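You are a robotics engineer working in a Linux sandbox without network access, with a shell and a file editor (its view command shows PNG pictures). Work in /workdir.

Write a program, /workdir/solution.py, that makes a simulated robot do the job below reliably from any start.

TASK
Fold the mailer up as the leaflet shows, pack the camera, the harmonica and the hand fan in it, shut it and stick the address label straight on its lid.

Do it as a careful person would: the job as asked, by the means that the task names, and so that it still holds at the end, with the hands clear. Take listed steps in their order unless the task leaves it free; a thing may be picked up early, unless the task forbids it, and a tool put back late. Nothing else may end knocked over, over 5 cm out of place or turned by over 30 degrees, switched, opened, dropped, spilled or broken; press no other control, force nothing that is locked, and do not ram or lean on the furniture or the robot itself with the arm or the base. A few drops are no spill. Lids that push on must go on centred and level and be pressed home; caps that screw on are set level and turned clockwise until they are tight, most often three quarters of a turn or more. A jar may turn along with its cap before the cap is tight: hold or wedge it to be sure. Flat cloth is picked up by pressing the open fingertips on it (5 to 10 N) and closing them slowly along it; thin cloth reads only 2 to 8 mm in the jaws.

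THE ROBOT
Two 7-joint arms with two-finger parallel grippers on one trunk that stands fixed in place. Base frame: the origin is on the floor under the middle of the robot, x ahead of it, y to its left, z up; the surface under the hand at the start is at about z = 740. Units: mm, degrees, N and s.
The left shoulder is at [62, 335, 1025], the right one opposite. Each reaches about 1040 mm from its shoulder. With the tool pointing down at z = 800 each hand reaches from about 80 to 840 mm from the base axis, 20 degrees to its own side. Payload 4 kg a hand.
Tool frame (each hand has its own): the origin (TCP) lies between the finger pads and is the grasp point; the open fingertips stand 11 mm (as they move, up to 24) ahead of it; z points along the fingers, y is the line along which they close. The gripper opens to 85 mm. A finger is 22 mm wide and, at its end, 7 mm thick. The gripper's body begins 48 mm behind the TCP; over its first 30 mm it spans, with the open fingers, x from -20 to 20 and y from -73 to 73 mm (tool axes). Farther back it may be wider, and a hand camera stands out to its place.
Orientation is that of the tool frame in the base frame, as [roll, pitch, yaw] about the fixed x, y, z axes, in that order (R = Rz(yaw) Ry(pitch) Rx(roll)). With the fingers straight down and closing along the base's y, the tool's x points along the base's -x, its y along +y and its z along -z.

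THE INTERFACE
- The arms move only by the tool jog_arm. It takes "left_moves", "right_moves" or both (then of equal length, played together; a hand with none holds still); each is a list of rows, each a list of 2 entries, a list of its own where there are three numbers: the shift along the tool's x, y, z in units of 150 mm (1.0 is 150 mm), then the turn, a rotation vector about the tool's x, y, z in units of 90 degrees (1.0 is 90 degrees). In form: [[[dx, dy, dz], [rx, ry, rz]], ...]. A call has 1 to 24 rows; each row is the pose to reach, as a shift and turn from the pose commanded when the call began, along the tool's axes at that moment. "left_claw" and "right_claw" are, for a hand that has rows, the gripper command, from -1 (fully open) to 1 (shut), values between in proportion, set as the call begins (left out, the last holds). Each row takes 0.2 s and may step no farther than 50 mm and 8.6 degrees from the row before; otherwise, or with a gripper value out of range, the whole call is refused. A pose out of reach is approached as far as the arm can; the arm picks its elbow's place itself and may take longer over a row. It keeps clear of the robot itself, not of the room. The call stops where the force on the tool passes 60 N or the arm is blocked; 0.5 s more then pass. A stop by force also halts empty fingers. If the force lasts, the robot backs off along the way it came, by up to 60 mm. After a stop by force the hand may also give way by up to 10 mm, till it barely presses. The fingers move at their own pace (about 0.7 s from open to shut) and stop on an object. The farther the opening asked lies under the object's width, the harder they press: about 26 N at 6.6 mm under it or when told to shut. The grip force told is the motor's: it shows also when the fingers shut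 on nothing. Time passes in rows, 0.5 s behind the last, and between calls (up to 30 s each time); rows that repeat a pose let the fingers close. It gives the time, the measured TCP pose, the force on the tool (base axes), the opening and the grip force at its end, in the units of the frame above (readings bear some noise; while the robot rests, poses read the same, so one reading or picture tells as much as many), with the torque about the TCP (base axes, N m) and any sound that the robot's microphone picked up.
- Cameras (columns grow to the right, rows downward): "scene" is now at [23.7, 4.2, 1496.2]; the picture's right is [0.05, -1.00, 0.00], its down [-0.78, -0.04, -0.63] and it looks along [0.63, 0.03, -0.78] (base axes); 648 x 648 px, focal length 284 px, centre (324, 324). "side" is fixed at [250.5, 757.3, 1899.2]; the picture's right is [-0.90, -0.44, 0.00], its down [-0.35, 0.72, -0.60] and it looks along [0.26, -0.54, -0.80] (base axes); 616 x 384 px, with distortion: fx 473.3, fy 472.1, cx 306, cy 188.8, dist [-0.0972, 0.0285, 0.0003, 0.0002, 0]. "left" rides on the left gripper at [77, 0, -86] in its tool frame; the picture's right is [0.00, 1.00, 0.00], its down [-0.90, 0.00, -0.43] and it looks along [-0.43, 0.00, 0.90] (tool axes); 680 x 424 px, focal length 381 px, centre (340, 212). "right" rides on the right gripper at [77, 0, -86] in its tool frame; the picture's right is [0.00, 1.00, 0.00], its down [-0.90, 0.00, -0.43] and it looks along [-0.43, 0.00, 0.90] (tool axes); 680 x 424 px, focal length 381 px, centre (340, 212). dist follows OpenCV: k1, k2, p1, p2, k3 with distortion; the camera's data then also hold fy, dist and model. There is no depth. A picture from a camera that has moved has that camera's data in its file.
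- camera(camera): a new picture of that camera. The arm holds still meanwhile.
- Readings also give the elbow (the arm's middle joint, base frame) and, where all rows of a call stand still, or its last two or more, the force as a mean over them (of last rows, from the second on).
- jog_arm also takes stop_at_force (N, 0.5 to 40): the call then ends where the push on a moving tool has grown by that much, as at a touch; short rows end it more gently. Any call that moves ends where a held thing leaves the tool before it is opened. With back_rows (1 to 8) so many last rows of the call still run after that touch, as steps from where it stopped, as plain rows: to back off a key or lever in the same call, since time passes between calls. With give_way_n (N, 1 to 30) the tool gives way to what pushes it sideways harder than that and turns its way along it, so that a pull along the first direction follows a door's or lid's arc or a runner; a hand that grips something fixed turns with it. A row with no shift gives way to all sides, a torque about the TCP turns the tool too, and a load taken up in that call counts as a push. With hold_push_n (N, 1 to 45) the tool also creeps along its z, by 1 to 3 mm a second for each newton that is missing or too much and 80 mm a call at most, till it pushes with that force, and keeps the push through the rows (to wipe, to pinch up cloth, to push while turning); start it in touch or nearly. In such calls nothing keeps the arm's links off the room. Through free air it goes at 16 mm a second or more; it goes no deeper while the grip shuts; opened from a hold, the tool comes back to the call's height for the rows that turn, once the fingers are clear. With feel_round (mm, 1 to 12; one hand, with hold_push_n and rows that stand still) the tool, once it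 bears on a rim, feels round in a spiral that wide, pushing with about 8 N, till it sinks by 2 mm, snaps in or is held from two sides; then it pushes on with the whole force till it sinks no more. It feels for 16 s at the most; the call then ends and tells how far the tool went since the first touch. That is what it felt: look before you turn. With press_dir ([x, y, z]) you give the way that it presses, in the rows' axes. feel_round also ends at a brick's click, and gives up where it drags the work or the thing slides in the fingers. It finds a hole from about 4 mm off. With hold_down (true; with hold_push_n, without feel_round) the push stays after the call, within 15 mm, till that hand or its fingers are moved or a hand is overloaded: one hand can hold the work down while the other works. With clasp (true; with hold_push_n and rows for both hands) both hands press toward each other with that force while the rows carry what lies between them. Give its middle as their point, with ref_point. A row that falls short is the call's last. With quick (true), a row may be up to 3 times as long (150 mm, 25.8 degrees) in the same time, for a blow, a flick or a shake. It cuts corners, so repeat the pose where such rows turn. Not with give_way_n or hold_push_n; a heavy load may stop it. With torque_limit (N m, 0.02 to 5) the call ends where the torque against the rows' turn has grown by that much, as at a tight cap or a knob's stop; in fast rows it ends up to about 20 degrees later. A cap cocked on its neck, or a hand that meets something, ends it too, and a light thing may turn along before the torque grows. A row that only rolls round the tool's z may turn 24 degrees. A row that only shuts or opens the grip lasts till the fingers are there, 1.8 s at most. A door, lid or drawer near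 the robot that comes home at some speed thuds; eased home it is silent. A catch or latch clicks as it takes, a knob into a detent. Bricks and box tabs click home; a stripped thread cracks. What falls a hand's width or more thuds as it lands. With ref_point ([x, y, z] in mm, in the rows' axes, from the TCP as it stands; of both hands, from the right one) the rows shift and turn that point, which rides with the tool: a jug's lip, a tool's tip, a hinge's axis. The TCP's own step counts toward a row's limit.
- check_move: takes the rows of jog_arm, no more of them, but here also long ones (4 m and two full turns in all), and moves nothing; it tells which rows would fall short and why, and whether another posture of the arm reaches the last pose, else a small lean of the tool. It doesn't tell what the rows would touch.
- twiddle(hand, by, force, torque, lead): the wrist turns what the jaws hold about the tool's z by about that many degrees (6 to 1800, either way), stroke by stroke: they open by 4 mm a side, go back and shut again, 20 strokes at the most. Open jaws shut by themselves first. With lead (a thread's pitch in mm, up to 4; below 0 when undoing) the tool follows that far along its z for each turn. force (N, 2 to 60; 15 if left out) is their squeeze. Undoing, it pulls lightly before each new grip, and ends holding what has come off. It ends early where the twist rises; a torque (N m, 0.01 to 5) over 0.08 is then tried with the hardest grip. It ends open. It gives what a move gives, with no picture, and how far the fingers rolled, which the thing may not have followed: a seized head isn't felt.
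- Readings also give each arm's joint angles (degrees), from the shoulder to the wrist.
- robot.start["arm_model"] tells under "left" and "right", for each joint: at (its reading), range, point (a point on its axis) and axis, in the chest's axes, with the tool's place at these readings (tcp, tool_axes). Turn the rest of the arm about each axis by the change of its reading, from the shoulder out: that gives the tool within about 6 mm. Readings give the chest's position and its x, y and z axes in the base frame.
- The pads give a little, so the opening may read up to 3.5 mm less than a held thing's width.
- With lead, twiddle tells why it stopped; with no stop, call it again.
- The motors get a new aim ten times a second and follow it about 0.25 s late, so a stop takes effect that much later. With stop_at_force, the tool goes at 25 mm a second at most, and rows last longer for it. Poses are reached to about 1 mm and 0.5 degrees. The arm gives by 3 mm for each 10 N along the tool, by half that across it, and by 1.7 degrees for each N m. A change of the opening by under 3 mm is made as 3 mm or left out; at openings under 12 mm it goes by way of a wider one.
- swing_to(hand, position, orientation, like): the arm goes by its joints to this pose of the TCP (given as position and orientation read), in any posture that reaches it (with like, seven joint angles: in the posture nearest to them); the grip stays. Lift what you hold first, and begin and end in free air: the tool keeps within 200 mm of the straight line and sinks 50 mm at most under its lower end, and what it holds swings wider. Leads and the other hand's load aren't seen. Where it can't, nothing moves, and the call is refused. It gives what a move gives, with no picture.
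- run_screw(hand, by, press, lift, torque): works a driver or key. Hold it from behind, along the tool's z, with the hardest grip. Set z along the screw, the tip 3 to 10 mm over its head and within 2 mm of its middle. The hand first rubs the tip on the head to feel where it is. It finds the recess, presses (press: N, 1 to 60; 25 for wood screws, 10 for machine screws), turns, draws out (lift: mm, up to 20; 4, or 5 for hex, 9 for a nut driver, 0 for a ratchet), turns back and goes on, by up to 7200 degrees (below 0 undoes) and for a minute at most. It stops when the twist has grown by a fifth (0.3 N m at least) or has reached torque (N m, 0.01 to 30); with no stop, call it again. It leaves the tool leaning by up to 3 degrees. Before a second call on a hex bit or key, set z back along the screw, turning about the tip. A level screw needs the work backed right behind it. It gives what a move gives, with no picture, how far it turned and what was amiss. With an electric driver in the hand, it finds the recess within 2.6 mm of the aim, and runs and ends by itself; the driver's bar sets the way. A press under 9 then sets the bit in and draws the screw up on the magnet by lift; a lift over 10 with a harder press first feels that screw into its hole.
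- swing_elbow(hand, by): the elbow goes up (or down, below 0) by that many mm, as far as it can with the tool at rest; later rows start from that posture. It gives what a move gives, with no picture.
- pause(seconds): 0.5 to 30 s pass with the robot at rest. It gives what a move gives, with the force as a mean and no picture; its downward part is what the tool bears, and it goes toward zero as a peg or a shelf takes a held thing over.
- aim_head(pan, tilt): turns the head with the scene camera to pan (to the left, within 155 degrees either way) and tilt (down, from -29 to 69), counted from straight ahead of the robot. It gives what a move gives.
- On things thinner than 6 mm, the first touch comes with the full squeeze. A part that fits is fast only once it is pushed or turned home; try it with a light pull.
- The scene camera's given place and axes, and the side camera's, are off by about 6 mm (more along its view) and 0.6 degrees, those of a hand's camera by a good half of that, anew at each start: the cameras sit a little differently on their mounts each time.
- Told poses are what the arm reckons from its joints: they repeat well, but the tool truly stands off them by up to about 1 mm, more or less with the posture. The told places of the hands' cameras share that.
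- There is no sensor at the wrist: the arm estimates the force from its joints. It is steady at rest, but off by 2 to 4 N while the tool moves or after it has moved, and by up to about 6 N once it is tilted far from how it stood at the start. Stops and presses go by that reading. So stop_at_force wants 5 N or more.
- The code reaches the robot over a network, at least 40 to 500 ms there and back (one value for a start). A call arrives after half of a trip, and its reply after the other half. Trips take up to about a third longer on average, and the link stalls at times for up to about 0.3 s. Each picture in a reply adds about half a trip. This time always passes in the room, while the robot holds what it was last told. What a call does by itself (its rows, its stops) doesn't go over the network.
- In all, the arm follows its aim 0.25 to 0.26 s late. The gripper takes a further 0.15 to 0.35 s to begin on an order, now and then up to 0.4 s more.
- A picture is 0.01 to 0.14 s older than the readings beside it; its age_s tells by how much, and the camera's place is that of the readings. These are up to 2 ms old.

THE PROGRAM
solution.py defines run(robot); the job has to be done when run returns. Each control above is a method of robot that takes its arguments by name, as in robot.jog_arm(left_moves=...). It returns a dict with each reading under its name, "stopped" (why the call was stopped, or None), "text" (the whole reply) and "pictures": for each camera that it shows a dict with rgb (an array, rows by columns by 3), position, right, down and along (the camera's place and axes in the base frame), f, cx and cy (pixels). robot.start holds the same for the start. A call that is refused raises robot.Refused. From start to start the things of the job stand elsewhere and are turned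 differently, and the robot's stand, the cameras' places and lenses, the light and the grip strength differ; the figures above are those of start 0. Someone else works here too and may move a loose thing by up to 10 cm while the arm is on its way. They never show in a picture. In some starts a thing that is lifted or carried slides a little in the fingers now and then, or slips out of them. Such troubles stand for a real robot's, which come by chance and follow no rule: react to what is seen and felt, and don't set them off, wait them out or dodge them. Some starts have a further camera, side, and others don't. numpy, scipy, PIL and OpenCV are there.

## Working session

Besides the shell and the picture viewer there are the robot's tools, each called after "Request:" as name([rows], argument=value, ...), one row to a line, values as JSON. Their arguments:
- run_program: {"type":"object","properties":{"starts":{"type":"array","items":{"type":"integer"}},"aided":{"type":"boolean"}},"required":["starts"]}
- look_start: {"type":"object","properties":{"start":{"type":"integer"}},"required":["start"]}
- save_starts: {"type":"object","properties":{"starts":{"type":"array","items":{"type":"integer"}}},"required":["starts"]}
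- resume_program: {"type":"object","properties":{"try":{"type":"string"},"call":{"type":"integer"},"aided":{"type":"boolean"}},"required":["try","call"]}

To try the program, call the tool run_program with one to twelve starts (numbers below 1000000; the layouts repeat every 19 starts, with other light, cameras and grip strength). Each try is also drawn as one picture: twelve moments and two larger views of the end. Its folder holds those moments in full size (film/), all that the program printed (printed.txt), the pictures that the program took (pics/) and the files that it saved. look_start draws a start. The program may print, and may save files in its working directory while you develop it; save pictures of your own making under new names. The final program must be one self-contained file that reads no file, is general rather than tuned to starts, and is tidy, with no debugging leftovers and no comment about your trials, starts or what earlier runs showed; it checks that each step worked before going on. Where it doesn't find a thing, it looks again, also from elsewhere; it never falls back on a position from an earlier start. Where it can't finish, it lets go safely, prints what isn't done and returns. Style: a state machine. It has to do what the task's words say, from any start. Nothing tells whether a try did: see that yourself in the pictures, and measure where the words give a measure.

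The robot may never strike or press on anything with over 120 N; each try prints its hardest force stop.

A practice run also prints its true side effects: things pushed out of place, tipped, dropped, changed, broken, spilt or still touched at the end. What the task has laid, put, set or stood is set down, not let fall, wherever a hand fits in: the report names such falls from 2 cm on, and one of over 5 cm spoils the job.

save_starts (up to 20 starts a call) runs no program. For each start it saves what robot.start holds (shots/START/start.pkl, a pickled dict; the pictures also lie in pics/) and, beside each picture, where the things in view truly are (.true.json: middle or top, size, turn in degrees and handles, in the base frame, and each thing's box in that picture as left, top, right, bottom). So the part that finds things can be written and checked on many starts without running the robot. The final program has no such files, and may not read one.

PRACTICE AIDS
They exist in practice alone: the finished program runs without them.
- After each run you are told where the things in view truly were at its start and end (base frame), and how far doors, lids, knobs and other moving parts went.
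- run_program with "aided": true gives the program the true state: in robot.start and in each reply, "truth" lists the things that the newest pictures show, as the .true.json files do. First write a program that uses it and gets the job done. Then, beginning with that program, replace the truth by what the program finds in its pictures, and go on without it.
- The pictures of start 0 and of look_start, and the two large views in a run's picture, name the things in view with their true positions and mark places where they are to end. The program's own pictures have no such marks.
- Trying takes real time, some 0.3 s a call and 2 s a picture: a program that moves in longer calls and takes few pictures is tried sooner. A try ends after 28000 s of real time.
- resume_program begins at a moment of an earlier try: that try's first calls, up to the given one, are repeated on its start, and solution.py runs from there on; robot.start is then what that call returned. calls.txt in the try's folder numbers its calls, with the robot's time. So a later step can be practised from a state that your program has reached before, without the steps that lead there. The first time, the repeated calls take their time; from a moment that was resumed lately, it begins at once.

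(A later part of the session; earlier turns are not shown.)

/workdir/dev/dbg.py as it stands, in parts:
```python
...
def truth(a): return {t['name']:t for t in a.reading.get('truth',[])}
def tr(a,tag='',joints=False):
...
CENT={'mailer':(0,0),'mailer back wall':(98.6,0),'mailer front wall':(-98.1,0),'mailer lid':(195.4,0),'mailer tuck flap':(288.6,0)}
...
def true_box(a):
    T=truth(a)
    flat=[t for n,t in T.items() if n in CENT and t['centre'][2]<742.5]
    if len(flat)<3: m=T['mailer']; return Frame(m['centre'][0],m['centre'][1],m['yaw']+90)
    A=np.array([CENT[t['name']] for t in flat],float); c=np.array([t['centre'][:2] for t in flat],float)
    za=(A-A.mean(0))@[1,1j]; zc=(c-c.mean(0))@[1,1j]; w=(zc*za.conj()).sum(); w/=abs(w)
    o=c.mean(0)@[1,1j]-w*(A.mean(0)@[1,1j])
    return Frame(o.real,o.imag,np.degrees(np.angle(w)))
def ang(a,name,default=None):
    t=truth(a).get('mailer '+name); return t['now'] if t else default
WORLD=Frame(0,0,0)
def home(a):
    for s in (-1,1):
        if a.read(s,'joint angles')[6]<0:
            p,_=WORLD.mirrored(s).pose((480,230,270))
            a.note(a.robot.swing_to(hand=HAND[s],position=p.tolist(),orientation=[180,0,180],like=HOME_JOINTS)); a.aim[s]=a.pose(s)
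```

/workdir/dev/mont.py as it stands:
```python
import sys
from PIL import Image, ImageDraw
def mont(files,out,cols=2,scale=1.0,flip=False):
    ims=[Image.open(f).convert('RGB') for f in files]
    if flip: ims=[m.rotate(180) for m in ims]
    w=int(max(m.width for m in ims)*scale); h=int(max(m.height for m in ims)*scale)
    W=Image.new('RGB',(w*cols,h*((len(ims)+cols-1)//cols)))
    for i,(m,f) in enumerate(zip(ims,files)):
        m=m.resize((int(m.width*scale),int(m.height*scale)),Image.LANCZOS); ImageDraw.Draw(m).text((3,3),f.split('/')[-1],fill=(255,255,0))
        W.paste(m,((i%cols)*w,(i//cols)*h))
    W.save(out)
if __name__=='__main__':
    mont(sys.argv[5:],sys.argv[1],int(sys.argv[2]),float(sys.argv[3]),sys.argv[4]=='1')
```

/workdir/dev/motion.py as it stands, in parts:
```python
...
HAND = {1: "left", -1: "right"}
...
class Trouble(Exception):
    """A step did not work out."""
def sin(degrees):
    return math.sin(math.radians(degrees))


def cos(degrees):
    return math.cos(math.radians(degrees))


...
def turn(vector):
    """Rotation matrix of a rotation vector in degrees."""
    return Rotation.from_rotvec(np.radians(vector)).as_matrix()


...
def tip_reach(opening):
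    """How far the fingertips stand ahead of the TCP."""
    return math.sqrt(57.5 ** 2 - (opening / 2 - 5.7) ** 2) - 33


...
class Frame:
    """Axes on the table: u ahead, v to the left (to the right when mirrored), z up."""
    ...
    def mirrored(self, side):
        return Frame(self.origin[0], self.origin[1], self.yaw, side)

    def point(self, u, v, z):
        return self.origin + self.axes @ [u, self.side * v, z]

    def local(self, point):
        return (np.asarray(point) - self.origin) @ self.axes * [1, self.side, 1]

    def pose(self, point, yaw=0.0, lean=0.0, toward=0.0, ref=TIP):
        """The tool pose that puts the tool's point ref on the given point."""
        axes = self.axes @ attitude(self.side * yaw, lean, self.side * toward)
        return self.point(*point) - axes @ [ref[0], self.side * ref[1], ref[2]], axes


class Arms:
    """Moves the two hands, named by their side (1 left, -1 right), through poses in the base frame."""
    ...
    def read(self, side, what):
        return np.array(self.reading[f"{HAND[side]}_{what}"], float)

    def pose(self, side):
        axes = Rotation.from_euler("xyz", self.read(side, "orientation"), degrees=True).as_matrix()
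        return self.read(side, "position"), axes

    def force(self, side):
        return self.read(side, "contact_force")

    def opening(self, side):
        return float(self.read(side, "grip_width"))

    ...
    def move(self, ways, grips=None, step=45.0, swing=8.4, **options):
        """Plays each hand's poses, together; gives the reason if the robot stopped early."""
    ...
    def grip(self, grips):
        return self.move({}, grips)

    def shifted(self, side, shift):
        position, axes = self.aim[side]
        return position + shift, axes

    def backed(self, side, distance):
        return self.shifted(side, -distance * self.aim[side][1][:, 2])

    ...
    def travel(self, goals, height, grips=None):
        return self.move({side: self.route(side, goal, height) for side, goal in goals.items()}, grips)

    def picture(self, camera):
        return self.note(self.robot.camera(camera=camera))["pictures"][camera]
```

View /workdir/v/b.png

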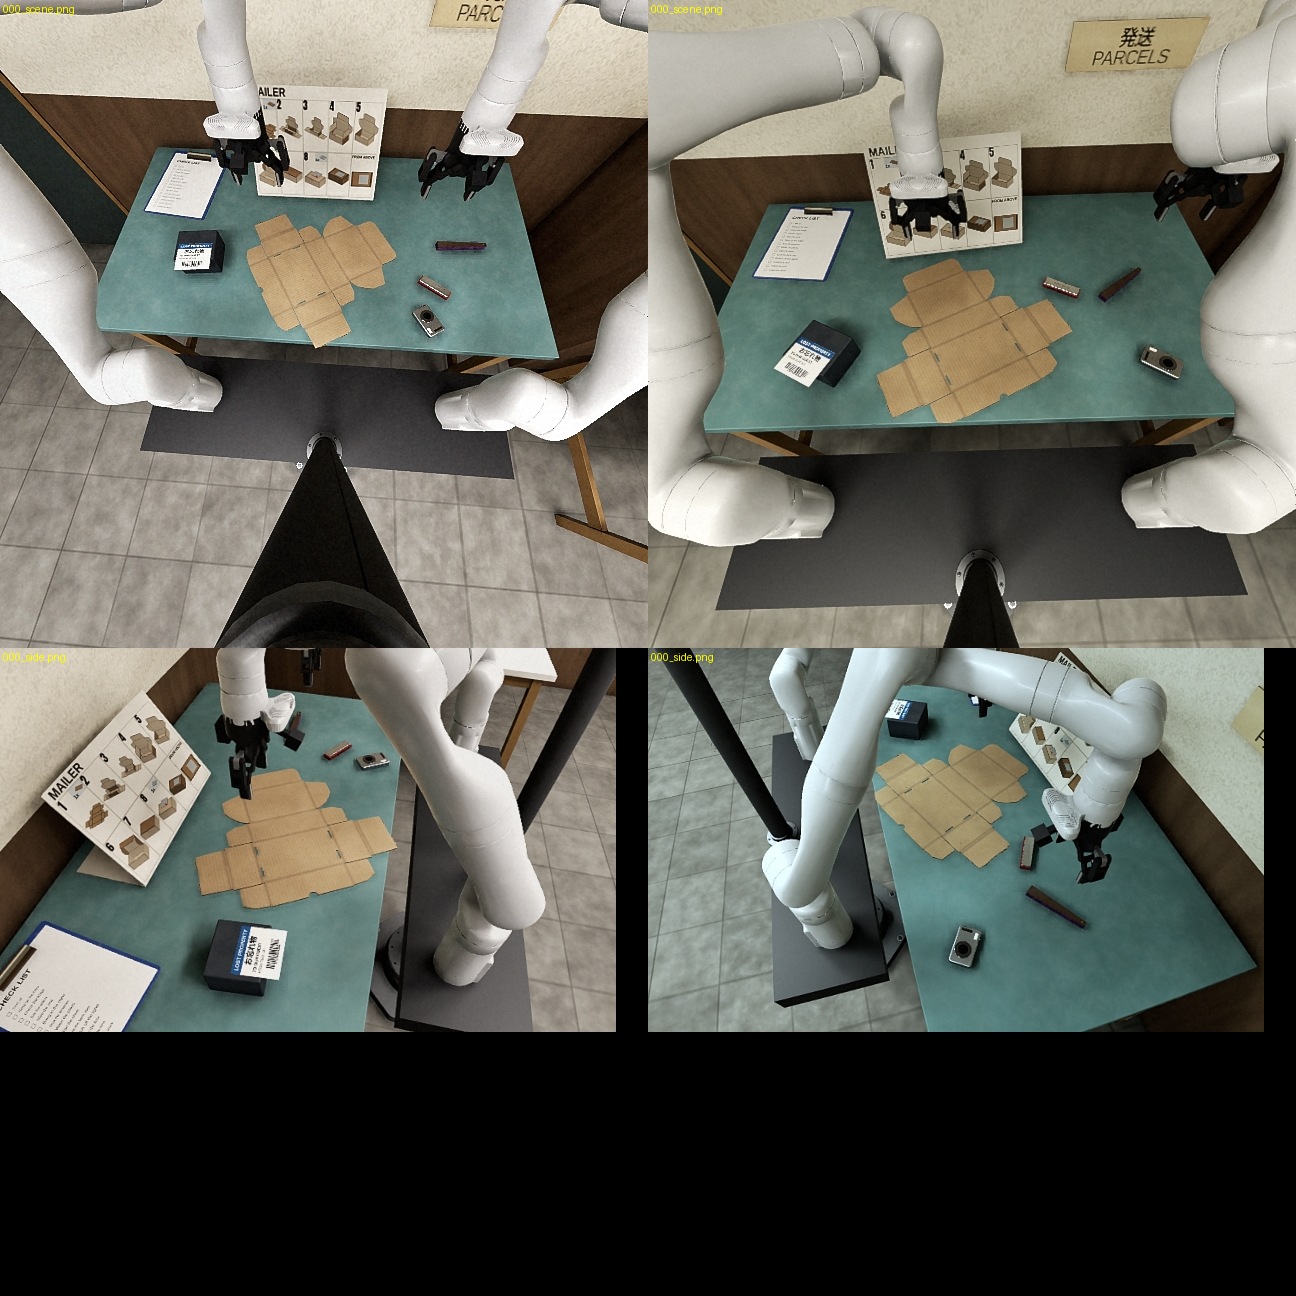

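```bash
cd /workdir && cat > dev/e3.py <<'EOF'
def front_wall(a,box):
    s=1 if box.yaw<0 else -1
    F=box.mirrored(s); V=35; W=38
    ref=(0,-W/2,tip_reach(W))
    def arc(phi,r,lean=6.5,dz=0):
        return F.pose((-64-r*cos(phi)-1.5*sin(phi),V,1.5+r*sin(phi)-1.5*cos(phi)+dz),270,lean,180,ref)
    def rep(tag):
        p,R=a.pose(s); tr(a,tag+' '+str(F.local(p+R@np.array([0,-s*W/2,ref[2]])).round(1)))
    hold=lambda z:F.pose((20,V-5,z),0,45,-90)
    a.travel({-s:hold(30),s:arc(0,73,dz=30)},120,{s:W,-s:0}); a.picture(HAND[s]); a.picture('scene'); tr(a,'above',1)
    a.move({-s:[hold(8),hold(-12)],s:[arc(0,73,dz=6),arc(0,73,dz=-4)]},step=6); rep('down')
    a.move({s:[arc(0,54.5,dz=-4)]},step=4); rep('press')
    a.move({s:[arc(0,54.5),arc(6,54.5)]},step=2); rep('6')
    a.move({s:[arc(p,54.5) for p in (14,22,30)]},step=4); rep('30')
    a.move({s:[arc(p,55) for p in range(38,71,8)]}); rep('70')
    a.move({s:[arc(p,55) for p in range(80,121,8)]}); rep('120')
    a.move({-s:[hold(10),a.shifted(-s,F.point(0,-60,60)-F.origin),a.shifted(-s,F.point(0,-120,120)-F.origin)]}); tr(a,'holder off')
    a.move({s:[arc(p,55) for p in range(128,153,8)]}); rep('152')
    a.move({s:[arc(p,55) for p in (158,164)]}); rep('164')
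    a.move({s:[arc(p,55) for p in range(156,60,-10)]+[arc(70,85)]}); tr(a,'rel')
def run(robot):
    a=Arms(robot); box=true_box(a); home(a)
    front_wall(a,box)
EOF
cat dev/motion.py dev/dbg.py dev/e3.py > solution.py
```

```text
(no output)
```

Request:
run_program(starts=[18,4], aided=true)

```text
start 18: the program ran to its end; ended at 29 s after 14 calls; force stops 0; side effects: none; picture: runs/016_start18/film.png
truly, at the start (base frame, mm): mailer middle [478.0, 45.0, 741.0], turned -92.0 degrees; camera middle [452.0, -350.0, 750.0], turned 123.0 degrees; mailer inside top [482.0, 45.0, 743.0], turned -92.0 degrees; harmonica middle [566.0, -276.0, 749.0], turned -61.0 degrees; hand fan middle [787.0, -295.0, 748.0], turned 117.0 degrees; address label middle [469.0, 398.0, 815.0], turned -85.0 degrees; mailer left wall top middle [485.0, 220.0, 741.0], turned to 0.0 degrees (shut 90.0, open 0.0); mailer left outer wall middle [484.0, 183.0, 741.0], turned to 0.0 degrees (shut 90.0, open 0.0); mailer left inner wall middle [487.0, 258.0, 741.0], turned to 0.0 degrees (shut 90.0, open 0.0); mailer right inner wall middle [470.0, -168.0, 741.0], turned to 0.0 degrees (shut 90.0, open 0.0); mailer left back ear middle [580.0, 170.0, 741.0], turned to 0.0 degrees (shut 90.0, open 0.0); mailer right wall top middle [471.0, -131.0, 741.0], turned to 0.0 degrees (shut 90.0, open 0.0); mailer left front ear middle [386.0, 177.0, 741.0], turned to -0.0 degrees (shut 90.0, open 0.0); label feeder middle [507.0, 401.0, 777.0], turned -85.0 degrees; mailer right outer wall middle [473.0, -93.0, 741.0], turned to 0.0 degrees (shut 90.0, open 0.0); mailer back wall middle [577.0, 41.0, 741.0], turned to -0.0 degrees (shut 90.0, open 0.0)
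truly, at the end (base frame, mm): mailer middle [500.0, 44.0, 741.0], turned -95.0 degrees; camera middle [452.0, -350.0, 750.0], turned 123.0 degrees; mailer inside top [504.0, 44.0, 743.0], turned -95.0 degrees; harmonica middle [566.0, -276.0, 749.0], turned -61.0 degrees; hand fan middle [787.0, -295.0, 748.0], turned 117.0 degrees; address label middle [469.0, 398.0, 815.0], turned -85.0 degrees; mailer front wall middle [427.0, 51.0, 774.0], turned to 74.4 degrees (shut 90.0, open 0.0); mailer right front ear middle [416.0, -78.0, 773.0], turned to -1.1 degrees (shut 90.0, open 0.0); mailer left front ear middle [438.0, 179.0, 773.0], turned to -1.1 degrees (shut 90.0, open 0.0); mailer right outer wall middle [489.0, -93.0, 741.0], turned to -0.0 degrees (shut 90.0, open 0.0); mailer right wall top middle [486.0, -131.0, 742.0], turned to 0.0 degrees (shut 90.0, open 0.0); mailer right back ear middle [586.0, -92.0, 742.0], turned to 0.0 degrees (shut 90.0, open 0.0); mailer right inner wall middle [482.0, -168.0, 742.0], turned to 0.0 degrees (shut 90.0, open 0.0); mailer left outer wall middle [512.0, 182.0, 742.0], turned to 0.0 degrees (shut 90.0, open 0.0); mailer back wall middle [599.0, 36.0, 741.0], turned to -0.0 degrees (shut 90.0, open 0.0); mailer left wall top middle [515.0, 220.0, 742.0], turned to 0.0 degrees (shut 90.0, open 0.0)
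truly, parts that move: mailer left wall top turns from 90 (shut) to 0 (open) degrees: 0 at the start, -0.1 to 0 on the way, 0 at the end; mailer left outer wall turns from 90 (shut) to 0 (open) degrees: 0 at the start, 0 to 0.7 on the way, 0 at the end; mailer left inner wall turns from 90 (shut) to 0 (open) degrees: 0 at the start, 0 to 0 on the way, 0 at the end; mailer right inner wall turns from 90 (shut) to 0 (open) degrees: 0 at the start, 0 to 0 on the way, 0 at the end; mailer left back ear turns from 90 (shut) to 0 (open) degrees: 0 at the start, 0 to 0.2 on the way, 0.2 at the end; mailer right wall top turns from 90 (shut) to 0 (open) degrees: 0 at the start, 0 to 0 on the way, 0 at the end; mailer left front ear turns from 90 (shut) to 0 (open) degrees: -0 at the start, -3.8 to 0.1 on the way, -1.1 at the end; mailer right outer wall turns from 90 (shut) to 0 (open) degrees: 0 at the start, 0 to 0.2 on the way, -0 at the end
above t9 M[478,45,741]y-2t0 FL[0,1,1] FR[-1,-2,2] l[54,31,15,122,-11,21,-118] r[-12,70,-59,102,49,14,120]
down [-137.7   35.    -0.2] t12 M[478,45,741]y-2t0 FL[-2,2,11] FR[-7,-11,33]
press [-128.5   35.4   -0.4] t14 M[481,46,741]y-2t0 FL[-16,2,11] FR[-4,-11,31]
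6 [-125.9   37.     3.5] t16 M[483,47,741]y-3t0 fwall=3 FL[-11,0,-1] FR[-1,-9,29] right OFF 19mm 1deg
30 [-120.4   37.    26. ] t17 M[483,47,741]y-3t0 fwall=22 FL[-11,2,-2] FR[-1,-9,29] right OFF 19mm 1deg
70 [-93.2  37.   57.7] t20 M[484,47,741]y-3t0 fwall=58 FL[-14,5,14] FR[0,-8,28] right OFF 19mm 1deg
120 [-37.7  36.1  51.5] t22 M[484,47,741]y-3t0 fwall=119 FL[-3,3,4] FR[-1,-9,29] right OFF 19mm 1deg
holder off t23 M[484,46,741]y-2t0 fwall=119 FL[-2,2,4] FR[-1,-3,1]
152 [-16.7  35.5  30.3] t25 Lfear=-2 M[492,46,741]y-4t0 Rfear=-2 fwall=137 FL[-3,2,6] FR[-2,-3,1]
164 [-11.7  34.7  20.2] t26 Lfear=-4 M[499,45,741]y-5t0 Rfear=-4 fwall=138 FL[-2,2,4] FR[-2,-3,1]
rel t29 M[500,44,741]y-5t0 fwall=74 FL[0,0,0] FR[-1,-3,1]

start 4: the program ran to its end; ended at 41 s after 15 calls; force stops 0; side effects: none; picture: runs/016_start4/film.png
truly, at the start (base frame, mm): mailer middle [546.0, -128.0, 741.0], turned -42.0 degrees; camera middle [398.0, -498.0, 750.0], turned -142.0 degrees; mailer inside top [548.0, -125.0, 743.0], turned -42.0 degrees; harmonica middle [504.0, -377.0, 749.0], turned -69.0 degrees; hand fan middle [638.0, -416.0, 748.0], turned 122.0 degrees; address label middle [385.0, 234.0, 815.0], turned -102.0 degrees; mailer left inner wall middle [386.0, 14.0, 741.0], turned to 0.0 degrees (shut 90.0, open 0.0); mailer left wall top middle [414.0, -11.0, 741.0], turned to 0.0 degrees (shut 90.0, open 0.0); mailer left outer wall middle [443.0, -36.0, 741.0], turned to 0.0 degrees (shut 90.0, open 0.0); mailer left front ear middle [385.0, -115.0, 741.0], turned to -0.0 degrees (shut 90.0, open 0.0); mailer left back ear middle [514.0, 31.0, 741.0], turned to 0.0 degrees (shut 90.0, open 0.0); label feeder middle [422.0, 226.0, 777.0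], turned -102.0 degrees; mailer left lid wing middle [588.0, 97.0, 741.0], turned to 0.0 degrees (shut 90.0, open 0.0); mailer right front ear middle [577.0, -286.0, 741.0], turned to -0.0 degrees (shut 90.0, open 0.0); mailer front wall middle [480.0, -201.0, 741.0], turned to 0.0 degrees (shut 90.0, open 0.0); mailer back wall middle [611.0, -54.0, 741.0], turned to -0.0 degrees (shut 90.0, open 0.0)
truly, at the end (base frame, mm): mailer middle [578.0, -57.0, 741.0], turned -31.0 degrees; camera middle [398.0, -498.0, 750.0], turned -142.0 degrees; mailer inside top [580.0, -54.0, 743.0], turned -31.0 degrees; harmonica middle [504.0, -377.0, 749.0], turned -69.0 degrees; hand fan middle [638.0, -416.0, 748.0], turned 122.0 degrees; address label middle [385.0, 234.0, 815.0], turned -102.0 degrees; mailer left front ear middle [425.0, -62.0, 769.0], turned to 0.0 degrees (shut 90.0, open 0.0); mailer front wall middle [535.0, -129.0, 770.0], turned to 56.0 degrees (shut 90.0, open 0.0); mailer left outer wall middle [459.0, 13.0, 742.0], turned to 0.0 degrees (shut 90.0, open 0.0); mailer right front ear middle [646.0, -194.0, 769.0], turned to 0.0 degrees (shut 90.0, open 0.0); mailer left wall top middle [427.0, 33.0, 742.0], turned to 0.0 degrees (shut 90.0, open 0.0); mailer left inner wall middle [395.0, 52.0, 742.0], turned to 0.0 degrees (shut 90.0, open 0.0); mailer left back ear middle [517.0, 92.0, 742.0], turned to 0.1 degrees (shut 90.0, open 0.0); mailer back wall middle [628.0, 27.0, 741.0], turned to -0.0 degrees (shut 90.0, open 0.0); mailer right outer wall middle [696.0, -128.0, 742.0], turned to 0.0 degrees (shut 90.0, open 0.0); mailer right wall top middle [729.0, -148.0, 742.0], turned to 0.1 degrees (shut 90.0, open 0.0)
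truly, parts that move: mailer left inner wall turns from 90 (shut) to 0 (open) degrees: 0 at the start, 0 to 0 on the way, 0 at the end; mailer left wall top turns from 90 (shut) to 0 (open) degrees: 0 at the start, 0 to 0 on the way, 0 at the end; mailer left outer wall turns from 90 (shut) to 0 (open) degrees: 0 at the start, -0.1 to 0.2 on the way, 0 at the end; mailer left front ear turns from 90 (shut) to 0 (open) degrees: -0 at the start, -0 to -0 on the way, 0 at the end; mailer left back ear turns from 90 (shut) to 0 (open) degrees: 0 at the start, 0 to 0.1 on the way, 0.1 at the end; mailer left lid wing turns from 90 (shut) to 0 (open) degrees: 0 at the start, 0 to 0 on the way, 0 at the end; mailer right front ear turns from 90 (shut) to 0 (open) degrees: -0 at the start, -0 to -0 on the way, 0 at the end; mailer front wall turns from 90 (shut) to 0 (open) degrees: 0 at the start, 0 to 113 on the way, 56 at the end
above t24 M[546,-128,741]y48t0 FL[-1,2,-2] FR[0,0,2] l[37,51,-6,103,-9,-20,102] r[16,35,11,112,-23,29,-29]
down [-136.5   35.2    0.2] t26 M[547,-129,741]y48t0 FL[-9,9,22] FR[-2,-1,14] left OFF 18mm 1deg
press [-1.283e+02  3.600e+01  1.000e-01] t28 M[550,-128,741]y48t0 FL[-7,9,20] FR[-13,-14,16] left OFF 18mm 1deg
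6 [-126.9   36.     2.8] t29 M[551,-127,741]y48t0 fwall=2 FL[-6,10,20] FR[-8,-10,-1] left OFF 19mm 1deg
30 [-121.8   36.1   24.6] t31 M[552,-127,741]y48t0 fwall=21 FL[-4,10,20] FR[-8,-11,1] left OFF 19mm 1deg right OFF 10mm 1deg
70 [-91.8  36.3  59.1] t33 M[552,-127,741]y48t0 fwall=59 FL[-3,9,19] FR[-11,-11,17] left OFF 19mm 1deg
120 [-38.4  35.   49.9] t34 M[552,-127,741]y48t0 fwall=113 FL[-3,10,19] FR[-2,-2,5] left OFF 19mm 1deg
holder off t36 M[570,-83,742]y57t1 fwall=66 FL[0,3,0] FR[-1,-1,0]
152 [-15.8  34.6  27.8] t37 M[576,-64,742]y59t0 fwall=64 FL[-1,2,0] FR[-1,-1,2]
164 [-11.3  34.4  18.7] t38 M[578,-58,741]y59t0 fwall=60 FL[-1,2,0] FR[-2,-2,5]
rel t41 M[578,-57,741]y59t0 fwall=56 FL[0,2,0] FR[0,0,1]
```

```bash
cd /workdir && cat > dev/e6.py <<'EOF'
SHOULDER={1:np.array([62,335,1025.]),-1:np.array([62,-335,1025.])}
def span(side,pose): return np.linalg.norm(pose[0]-309.5*pose[1][:,2]-SHOULDER[side])
def front_wall(a,box):
    W=38; V=35
    def arc(F,phi,r,lean,dz=0):
        return F.pose((-64-r*cos(phi)-1.5*sin(phi),V,1.5+r*sin(phi)-1.5*cos(phi)+dz),270,lean,180,(0,-W/2,tip_reach(W)))
    s=min(HAND,key=lambda s:abs(span(s,arc(box.mirrored(s),40,63,25))-430))
    F=box.mirrored(s)
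    away=-90+max(0,-s*box.yaw)
    hold=lambda z:F.pose((25,V-10,z),-180+away+90,42,away)
    a.travel({-s:hold(30),s:arc(F,0,73,6.5,30)},120,{s:W,-s:0}); a.picture('scene'); tr(a,'above',1)
    a.move({-s:[hold(8),hold(-12)],s:[arc(F,0,73,6.5,6),arc(F,0,73,6.5,-4)]},step=6); tr(a,'down')
    a.move({s:[arc(F,0,54.5,6.5,-4),arc(F,0,54.5,6.5),arc(F,6,54.5,6.5)]},step=3); tr(a,'6')
    a.move({s:[arc(F,*k) for k in ((14,55,9),(22,57,14),(30,60,19),(40,63,25))]},step=5); tr(a,'40')
    a.move({s:[arc(F,*k) for k in ((50,62,25),(60,58,25),(70,55,25))]},step=8); tr(a,'70')
    a.move({s:[arc(F,p,55,25) for p in range(80,145,8)]}); tr(a,'144')
    a.move({s:[arc(F,p,55,25) for p in range(134,60,-10)]+[arc(F,70,100,15)]}); tr(a,'rel')
    a.move({-s:[hold(10),hold(90)]})
    return s
def park(a,s,grips=None): a.travel({s:WORLD.mirrored(s).pose((450,300,260))},200,grips)
def pinch_front(F,v,theta,depth=26,side_lean=0,ref=None):
    r=67.5-depth
    return F.pose((-64-r*cos(theta),v,1.5+r*sin(theta)),90,90-theta,180)
def run(robot):
    a=Arms(robot); box=true_box(a); home(a)
    front_wall(a,box)
    a.travel({s:WORLD.mirrored(s).pose((450,300,260)) for s in HAND},150,{1:50}); a.picture('scene'); tr(a,'parked',1)
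    box=true_box(a); th=ang(a,'front wall',74)
    a.travel({1:pinch_front(box,0,th,-15)},130); a.move({1:[pinch_front(box,0,th)]},step=15); a.grip({1:0}); tr(a,'pinched',1); print(a.opening(1))
    C=Frame(470,-20,0)
    up=np.array([0,0,3.]); g=pinch_front(C,0,th)
    a.move({1:[a.shifted(1,up),(g[0]+up,g[1]),g]},step=12,swing=3); tr(a,'moved')
    def rolled(deg):
        R=turn(C.axes@[-deg,0,0]); o=C.point(0,247,0); return o+R@(g[0]-o),R@g[1]
    F=C.mirrored(-1)
    def back(th,r=126,v=122,lean=65,toward=90,off=12): return F.pose((64+r*cos(th)+off*sin(th),v,1.5+r*sin(th)-off*cos(th)),90,lean,toward)
    a.move({1:[rolled(5),rolled(11)]},step=12); a.picture('scene'); tr(a,'rolled')
    for n,t in truth(a).items(): print('   ',n,t.get('centre'))
    a.travel({-1:back(13,v=185)},120,{-1:0}); tr(a,'near',1)
    a.move({-1:[back(13)]},step=20); a.picture('side'); tr(a,'under',1)
    a.move({1:[rolled(5),g]},step=12); tr(a,'lowered')
    a.grip({1:40}); a.move({1:[a.backed(1,55)]}); tr(a,'let go')
    hold=lambda z:F.pose((-35,-55,z),0,36,-100)
    a.travel({1:hold(40)},100,{1:0}); a.move({1:[hold(15),hold(-8)]},step=6); a.picture('scene'); tr(a,'held',1)
    a.move({-1:[back(t) for t in range(20,61,8)]}); tr(a,'60',1)
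    a.move({-1:[back(t) for t in range(68,101,8)]}); tr(a,'100',1)
    a.move({-1:[back(t) for t in (108,116)]}); tr(a,'116',1); a.picture('side');  a.picture('scene')
EOF
cat dev/motion.py dev/dbg.py dev/e6.py > solution.py
```

```text
(no output)
```

Request:
run_program(starts=[18], aided=true)

```text
start 18: the program ran to its end; ended at 70 s after 33 calls; force stops 0; side effects: return box is still touched; picture: runs/017_start18/film.png
truly, at the start (base frame, mm): mailer middle [478.0, 45.0, 741.0], turned -92.0 degrees; camera middle [452.0, -350.0, 750.0], turned 123.0 degrees; mailer inside top [482.0, 45.0, 743.0], turned -92.0 degrees; harmonica middle [566.0, -276.0, 749.0], turned -61.0 degrees; hand fan middle [787.0, -295.0, 748.0], turned 117.0 degrees; address label middle [469.0, 398.0, 815.0], turned -85.0 degrees; mailer left wall top middle [485.0, 220.0, 741.0], turned to 0.0 degrees (shut 90.0, open 0.0); mailer left outer wall middle [484.0, 183.0, 741.0], turned to 0.0 degrees (shut 90.0, open 0.0); mailer left inner wall middle [487.0, 258.0, 741.0], turned to 0.0 degrees (shut 90.0, open 0.0); mailer right inner wall middle [470.0, -168.0, 741.0], turned to 0.0 degrees (shut 90.0, open 0.0); mailer left back ear middle [580.0, 170.0, 741.0], turned to 0.0 degrees (shut 90.0, open 0.0); mailer right wall top middle [471.0, -131.0, 741.0], turned to 0.0 degrees (shut 90.0, open 0.0); mailer left front ear middle [386.0, 177.0, 741.0], turned to -0.0 degrees (shut 90.0, open 0.0); label feeder middle [507.0, 401.0, 777.0], turned -85.0 degrees; mailer right outer wall middle [473.0, -93.0, 741.0], turned to 0.0 degrees (shut 90.0, open 0.0); mailer back wall middle [577.0, 41.0, 741.0], turned to -0.0 degrees (shut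 90.0, open 0.0)
truly, at the end (base frame, mm): mailer middle [482.0, 44.0, 741.0], turned -92.0 degrees; camera middle [452.0, -350.0, 750.0], turned 123.0 degrees; mailer inside top [486.0, 44.0, 743.0], turned -92.0 degrees; hand fan middle [787.0, -295.0, 748.0], turned 117.0 degrees; address label middle [469.0, 398.0, 815.0], turned -85.0 degrees; mailer front wall middle [384.0, 47.0, 742.0], turned to 1.7 degrees (shut 90.0, open 0.0); mailer right inner wall middle [475.0, -169.0, 742.0], turned to -0.0 degrees (shut 90.0, open 0.0); mailer right wall top middle [476.0, -132.0, 742.0], turned to -0.1 degrees (shut 90.0, open 0.0); mailer left front ear middle [389.0, 176.0, 742.0], turned to 0.0 degrees (shut 90.0, open 0.0); mailer right front ear middle [381.0, -82.0, 743.0], turned to 0.2 degrees (shut 90.0, open 0.0); mailer left outer wall middle [486.0, 182.0, 742.0], turned to 0.1 degrees (shut 90.0, open 0.0); mailer right outer wall middle [477.0, -94.0, 742.0], turned to 0.1 degrees (shut 90.0, open 0.0); mailer back wall middle [580.0, 41.0, 742.0], turned to -0.0 degrees (shut 90.0, open 0.0); mailer right back ear middle [575.0, -88.0, 742.0], turned to 0.2 degrees (shut 90.0, open 0.0); mailer left wall top middle [487.0, 220.0, 742.0], turned to -0.0 degrees (shut 90.0, open 0.0); mailer left back ear middle [583.0, 170.0, 742.0], turned to 0.0 degrees (shut 90.0, open 0.0)
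truly, parts that move: mailer left wall top turns from 90 (shut) to 0 (open) degrees: 0 at the start, 0 to 0 on the way, -0 at the end; mailer left outer wall turns from 90 (shut) to 0 (open) degrees: 0 at the start, 0 to 0.4 on the way, 0.1 at the end; mailer left inner wall turns from 90 (shut) to 0 (open) degrees: 0 at the start, 0 to 0 on the way, -0 at the end; mailer right inner wall turns from 90 (shut) to 0 (open) degrees: 0 at the start, 0 to 0 on the way, -0 at the end; mailer left back ear turns from 90 (shut) to 0 (open) degrees: 0 at the start, 0 to 0 on the way, 0 at the end; mailer right wall top turns from 90 (shut) to 0 (open) degrees: 0 at the start, -0.1 to 0 on the way, -0.1 at the end; mailer left front ear turns from 90 (shut) to 0 (open) degrees: -0 at the start, -0 to -0 on the way, 0 at the end; mailer right outer wall turns from 90 (shut) to 0 (open) degrees: 0 at the start, 0 to 0.3 on the way, 0.1 at the end
above t10 M[478,45,741]y-2t0 FL[-2,0,-1] FR[-1,-2,1] l[-3,52,-22,103,-52,31,39] r[54,37,2,107,7,31,-150]
down t12 M[478,45,741]y-2t0 FL[-8,8,33] FR[-1,-2,10]
6 t15 M[482,44,741]y-2t0 fwall=3 FL[-3,6,31] FR[-10,1,0] right OFF 8mm 1deg
40 t18 M[483,44,741]y-2t0 FL[-3,6,32] FR[-1,-1,-1]
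70 t20 M[483,44,741]y-2t0 FL[-2,6,32] FR[0,-1,-1]
144 t22 M[483,44,741]y-2t0 fwall=2 FL[-3,6,32] FR[-1,0,1]
rel t25 M[483,44,741]y-2t0 fwall=2 FL[-3,6,32] FR[0,-1,1]
parked t35 M[482,44,742]y-2t0 FL[-1,-1,-1] FR[-1,0,-1] l[-28,17,-42,94,12,72,163] r[-17,14,-28,95,7,71,168]
pinched t42 M[482,44,742]y-2t0 fwall=2 FL[-1,2,2] FR[1,0,0] l[59,33,17,119,6,17,39] r[-17,14,-28,95,7,71,168]
0.0
moved t44 M[482,44,742]y-2t0 fwall=2 FL[-1,1,0] FR[0,0,-1]
rolled t46 M[482,44,742]y-2t0 fwall=2 FL[0,0,0] FR[0,0,0]
    mailer [482.0, 44.0, 742.0]
    camera [452.0, -350.0, 750.0]
    mailer inside None
    harmonica [566.0, -276.0, 749.0]
    hand fan [787.0, -295.0, 748.0]
    address label [469.0, 398.0, 815.0]
    mailer front wall [383.0, 47.0, 743.0]
    mailer right front ear [380.0, -81.0, 743.0]
    mailer right outer wall [477.0, -94.0, 742.0]
    mailer right wall top [476.0, -132.0, 742.0]
    mailer left front ear [389.0, 176.0, 742.0]
    mailer right inner wall [475.0, -169.0, 742.0]
    mailer back wall [580.0, 41.0, 742.0]
    mailer right back ear [575.0, -88.0, 742.0]
    mailer left outer wall [486.0, 182.0, 742.0]
    mailer left wall top [487.0, 220.0, 742.0]
near t51 M[482,44,742]y-2t0 fwall=2 FL[0,0,0] FR[-2,-3,1] l[56,26,10,119,0,15,40] r[-26,78,-22,59,-40,73,129]
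under t52 M[482,44,742]y-2t0 fwall=2 FL[0,0,0] FR[-2,-5,0] l[56,26,10,119,0,15,40] r[-21,77,-24,64,-42,65,129]
lowered t54 M[482,44,742]y-2t0 fwall=2 FL[-2,2,-1] FR[-2,-5,1]
let go t57 M[482,44,742]y-2t0 fwall=2 FL[0,1,-2] FR[-1,-5,0]
held t64 M[482,44,741]y-2t0 fwall=2 FL[-5,6,29] FR[-2,-4,0] l[-11,54,-39,123,32,-4,137] r[-22,77,-24,64,-42,65,129]
60 t66 M[482,44,741]y-2t0 fwall=2 FL[-5,6,30] FR[-2,-2,0] l[-11,54,-39,123,32,-4,137] r[-26,64,-26,80,-45,62,130]
100 t69 M[482,44,741]y-2t0 fwall=2 FL[-5,6,29] FR[-1,-4,2] l[-11,54,-39,123,32,-4,137] r[-32,56,-30,99,-47,56,138]
116 t70 M[482,44,741]y-2t0 fwall=2 FL[-5,5,29] FR[-1,-4,0] l[-11,54,-39,123,32,-4,137] r[-35,56,-30,106,-49,53,144]
```

```bash
cd /workdir && python3 - <<'EOF'
s=open('dev/e6.py').read()
s=s.replace("""; tr(a,'down')
""","""; tr(a,'down')
    lat=a.force(-s)-F.axes@[5,0,0]; lat[2]=0
    a.move({-s:[a.shifted(-s,0.6*lat)]},step=4); tr(a,'eased')
""")
s=s.replace("((14,55,9),(22,57,14),(30,60,19),(40,63,25))","((14,54.5,7),(22,54.5,10),(30,54.5,16),(40,55,25))").replace("((50,62,25),(60,58,25),(70,55,25))","((50,55,25),(60,55,25),(70,55,25))")
s=s.replace("tr(a,'40')\n","tr(a,'40')\n    if ang(a,'front wall',30)<15: raise Trouble('slip')\n")
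s=s.replace("""    for n,t in truth(a).items(): print('   ',n,t.get('centre'))\n""","""    print({n[7:]:t['centre'][2]-741 for n,t in truth(a).items() if n in CENT})\n""")
open('dev/e6.py','w').write(s)
EOF
cat dev/motion.py dev/dbg.py dev/e6.py > solution.py
```

```text
(no output)
```

Request:
run_program(starts=[18], aided=true)

```text
start 18: the program ran to its end; ended at 71 s after 34 calls; force stops 0; side effects: return box is still touched; return box right dust is still touched; picture: runs/018_start18/film.png
truly, at the start (base frame, mm): mailer middle [478.0, 45.0, 741.0], turned -92.0 degrees; camera middle [452.0, -350.0, 750.0], turned 123.0 degrees; mailer inside top [482.0, 45.0, 743.0], turned -92.0 degrees; harmonica middle [566.0, -276.0, 749.0], turned -61.0 degrees; hand fan middle [787.0, -295.0, 748.0], turned 117.0 degrees; address label middle [469.0, 398.0, 815.0], turned -85.0 degrees; mailer left wall top middle [485.0, 220.0, 741.0], turned to 0.0 degrees (shut 90.0, open 0.0); mailer left outer wall middle [484.0, 183.0, 741.0], turned to 0.0 degrees (shut 90.0, open 0.0); mailer left inner wall middle [487.0, 258.0, 741.0], turned to 0.0 degrees (shut 90.0, open 0.0); mailer right inner wall middle [470.0, -168.0, 741.0], turned to 0.0 degrees (shut 90.0, open 0.0); mailer left back ear middle [580.0, 170.0, 741.0], turned to 0.0 degrees (shut 90.0, open 0.0); mailer right wall top middle [471.0, -131.0, 741.0], turned to 0.0 degrees (shut 90.0, open 0.0); mailer left front ear middle [386.0, 177.0, 741.0], turned to -0.0 degrees (shut 90.0, open 0.0); label feeder middle [507.0, 401.0, 777.0], turned -85.0 degrees; mailer right outer wall middle [473.0, -93.0, 741.0], turned to 0.0 degrees (shut 90.0, open 0.0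); mailer back wall middle [577.0, 41.0, 741.0], turned to -0.0 degrees (shut 90.0, open 0.0)
truly, at the end (base frame, mm): mailer middle [471.0, -18.0, 742.0], turned -90.0 degrees; camera middle [452.0, -350.0, 750.0], turned 123.0 degrees; mailer inside top [475.0, -18.0, 743.0], turned -90.0 degrees; hand fan middle [787.0, -295.0, 748.0], turned 117.0 degrees; address label middle [469.0, 398.0, 815.0], turned -85.0 degrees; mailer right lid wing middle [490.0, -130.0, 866.0], turned to 39.4 degrees (shut 90.0, open 0.0); mailer left front ear middle [394.0, 110.0, 772.0], turned to -0.8 degrees (shut 90.0, open 0.0); mailer front wall middle [395.0, -19.0, 774.0], turned to 69.2 degrees (shut 90.0, open 0.0); mailer left outer wall middle [470.0, 120.0, 742.0], turned to 0.9 degrees (shut 90.0, open 0.0); mailer right back ear middle [530.0, -146.0, 774.0], turned to -1.1 degrees (shut 90.0, open 0.0); mailer left back ear middle [528.0, 111.0, 774.0], turned to 0.1 degrees (shut 90.0, open 0.0); mailer back wall middle [529.0, -18.0, 776.0], turned to 100.3 degrees (shut 90.0, open 0.0); mailer left wall top middle [469.0, 158.0, 743.0], turned to 1.1 degrees (shut 90.0, open 0.0); mailer right outer wall middle [472.0, -156.0, 743.0], turned to 2.0 degrees (shut 90.0, open 0.0); mailer right wall top middle [472.0, -194.0, 745.0], turned to 9.4 degrees (shut 90.0, open 0.0); mailer right inner wall middle [472.0, -229.0, 757.0], turned to 8.0 degrees (shut 90.0, open 0.0)
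truly, parts that move: mailer left wall top turns from 90 (shut) to 0 (open) degrees: 0 at the start, 0 to 1.2 on the way, 1.1 at the end; mailer left outer wall turns from 90 (shut) to 0 (open) degrees: 0 at the start, 0 to 1.9 on the way, 0.9 at the end; mailer left inner wall turns from 90 (shut) to 0 (open) degrees: 0 at the start, 0 to 1.1 on the way, 1.1 at the end; mailer right inner wall turns from 90 (shut) to 0 (open) degrees: 0 at the start, 0 to 8 on the way, 8 at the end; mailer left back ear turns from 90 (shut) to 0 (open) degrees: 0 at the start, 0 to 0.1 on the way, 0.1 at the end; mailer right wall top turns from 90 (shut) to 0 (open) degrees: 0 at the start, 0 to 9.4 on the way, 9.4 at the end; mailer left front ear turns from 90 (shut) to 0 (open) degrees: -0 at the start, -5.2 to -0 on the way, -0.8 at the end; mailer right outer wall turns from 90 (shut) to 0 (open) degrees: 0 at the start, 0 to 2 on the way, 2 at the end
above t10 M[478,45,741]y-2t0 FL[-2,0,0] FR[-1,-2,1] l[-3,52,-22,103,-52,31,39] r[54,37,2,108,7,31,-151]
down t12 M[478,45,741]y-2t0 FL[-8,8,34] FR[-1,-1,9]
eased t14 M[478,45,741]y-2t0 FL[6,-4,29] FR[-1,-1,10] left OFF 19mm 2deg
6 t17 M[478,45,741]y-2t0 fwall=3 FL[6,-4,29] FR[-16,4,0] left OFF 19mm 2deg right OFF 12mm 1deg
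40 t19 M[479,45,741]y-2t0 fwall=32 FL[7,-4,28] FR[-20,0,5] left OFF 19mm 2deg
70 t21 M[479,45,741]y-2t0 fwall=62 FL[7,-4,29] FR[-17,-2,21] left OFF 19mm 2deg
144 t23 Lfear=-5 M[479,45,741]y-2t0 Rfear=-5 fwall=138 FL[6,-4,29] FR[-7,0,5] left OFF 19mm 2deg
rel t26 M[479,45,741]y-2t0 fwall=70 FL[6,-3,30] FR[0,0,0] left OFF 19mm 2deg
parked t36 M[477,46,741]y-2t0 FL[-1,0,1] FR[-1,0,0] l[-27,17,-41,94,11,72,164] r[-17,15,-27,95,7,71,168]
pinched t43 M[478,46,742]y-2t0 fwall=74 FL[0,1,2] FR[1,1,1] l[60,32,17,120,6,16,39] r[-17,15,-27,95,7,71,168]
2.8
moved t45 M[471,-20,742]y0t0 fwall=74 FL[-2,2,3] FR[1,2,1]
rolled t47 M[471,-16,784]y0t11 fwall=69 FL[0,1,-1] FR[0,2,2]
{'': 43.0, 'front wall': 80.0, 'left front ear': 56.0, 'right front ear': 102.0, 'left outer wall': 19.0, 'right outer wall': 68.0, 'back wall': 36.0, 'left wall top': 13.0, 'right wall top': 75.0, 'right inner wall': 82.0, 'left back ear': 12.0}
near t52 Lout=2 M[471,-16,784]y0t12 fwall=70 FL[0,1,0] FR[1,-2,1] l[55,26,9,119,1,15,39] r[-26,78,-22,59,-40,72,130]
under t54 Lout=2 M[471,-16,784]y0t12 fwall=70 FL[0,1,0] FR[0,-4,0] l[55,26,9,119,1,15,39] r[-22,77,-24,64,-42,65,130]
lowered t56 M[471,-19,751]y0t8 Rwing=4 fwall=82 FL[-1,2,0] FR[-1,-5,0]
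let go t58 M[470,-18,752]y0t7 Rwing=4 fwall=69 FL[0,2,-1] FR[0,-4,0]
held t65 M[471,-17,742]y1t1 Rwing=15 bwall=9 fwall=69 lid=3 FL[-5,7,29] FR[-1,-4,-1] l[-11,53,-39,123,36,-5,132] r[-22,77,-24,64,-42,65,130]
60 t67 M[471,-18,744]y1t2 Rwing=29 bwall=47 fwall=69 lid=6 FL[-5,7,31] FR[0,-4,-1] l[-11,53,-39,123,36,-5,132] r[-26,64,-27,81,-45,62,131]
100 t69 M[471,-18,742]y0t0 Rout=2 Rtop=9 Rwing=38 bwall=86 fwall=69 FL[-4,6,29] FR[0,-6,-1] l[-11,54,-39,123,36,-5,132] r[-33,56,-30,99,-47,55,139]
116 t70 M[471,-18,742]y0t0 Rout=2 Rtop=9 Rwing=40 bwall=100 fwall=69 FL[-4,6,29] FR[1,-5,0] l[-11,54,-39,123,36,-5,132] r[-35,56,-31,106,-48,52,144]
```

```bash
cd /workdir && ls runs/018_start18/pics/*.png && python3 dev/mont.py v/b.png 2 1.0 0 $(ls runs/018_start18/pics/*side.png | tail -2) $(ls runs/018_start18/pics/*scene.png | tail -2); cat runs/018_start18/calls.txt | cut -c1-100 | tail -12
```

```text
runs/018_start18/pics/000_left.png
runs/018_start18/pics/000_right.png
runs/018_start18/pics/000_scene.png
runs/018_start18/pics/000_side.png
runs/018_start18/pics/004_scene.png
runs/018_start18/pics/018_scene.png
runs/018_start18/pics/025_scene.png
runs/018_start18/pics/029_side.png
runs/018_start18/pics/036_scene.png
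runs/018_start18/pics/040_side.png
runs/018_start18/pics/041_scene.png
23 53.8 s camera
24 55.6 s jog_arm
25 57.1 s jog_arm
26 58.1 s jog_arm
27 62.6 s jog_arm
28 65.1 s jog_arm
29 65.3 s camera
30 67.3 s jog_arm
31 68.9 s jog_arm
32 70.0 s jog_arm
33 70.2 s camera
34 70.5 s camera
```

View /workdir/v/b.png

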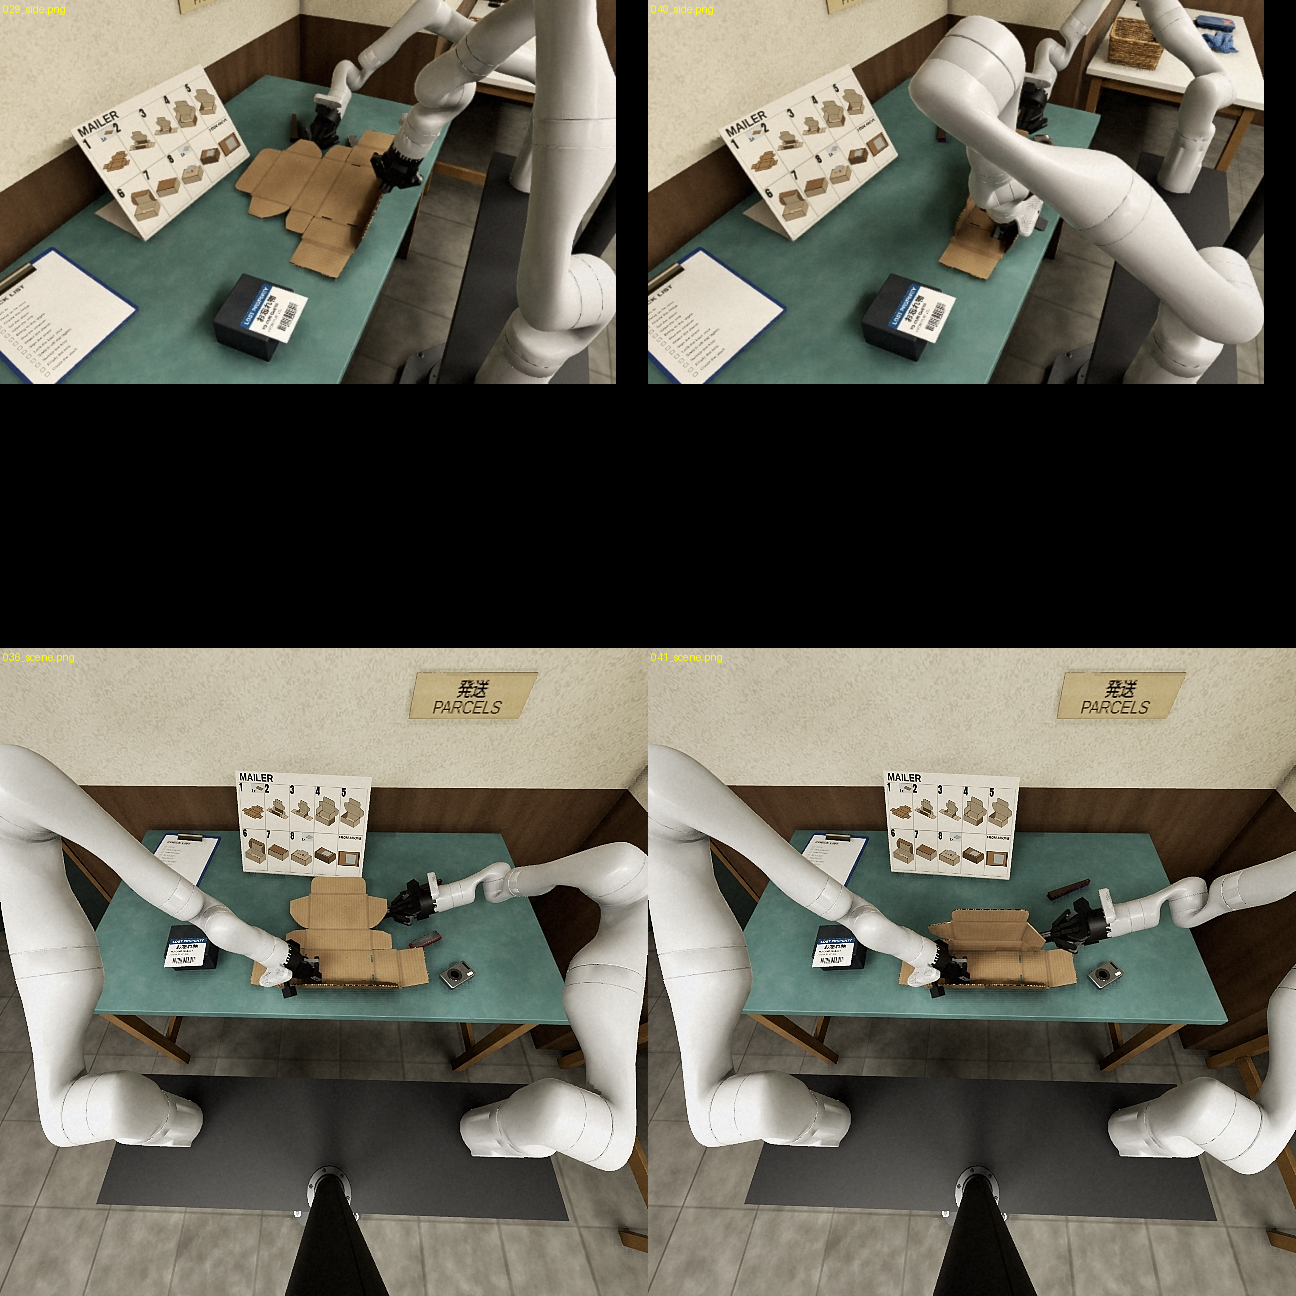

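```bash
cd /workdir && ls runs/018_start18/film && python3 -c "
from PIL import Image
m=Image.open('runs/018_start18/film.png'); print(m.size)"
```

```text
00_0s.png
01_6s.png
02_10s.png
03_23s.png
04_33s.png
05_36s.png
06_43s.png
07_47s.png
08_54s.png
09_65s.png
10_70s.png
11_71s.png
(1280, 1000)
```

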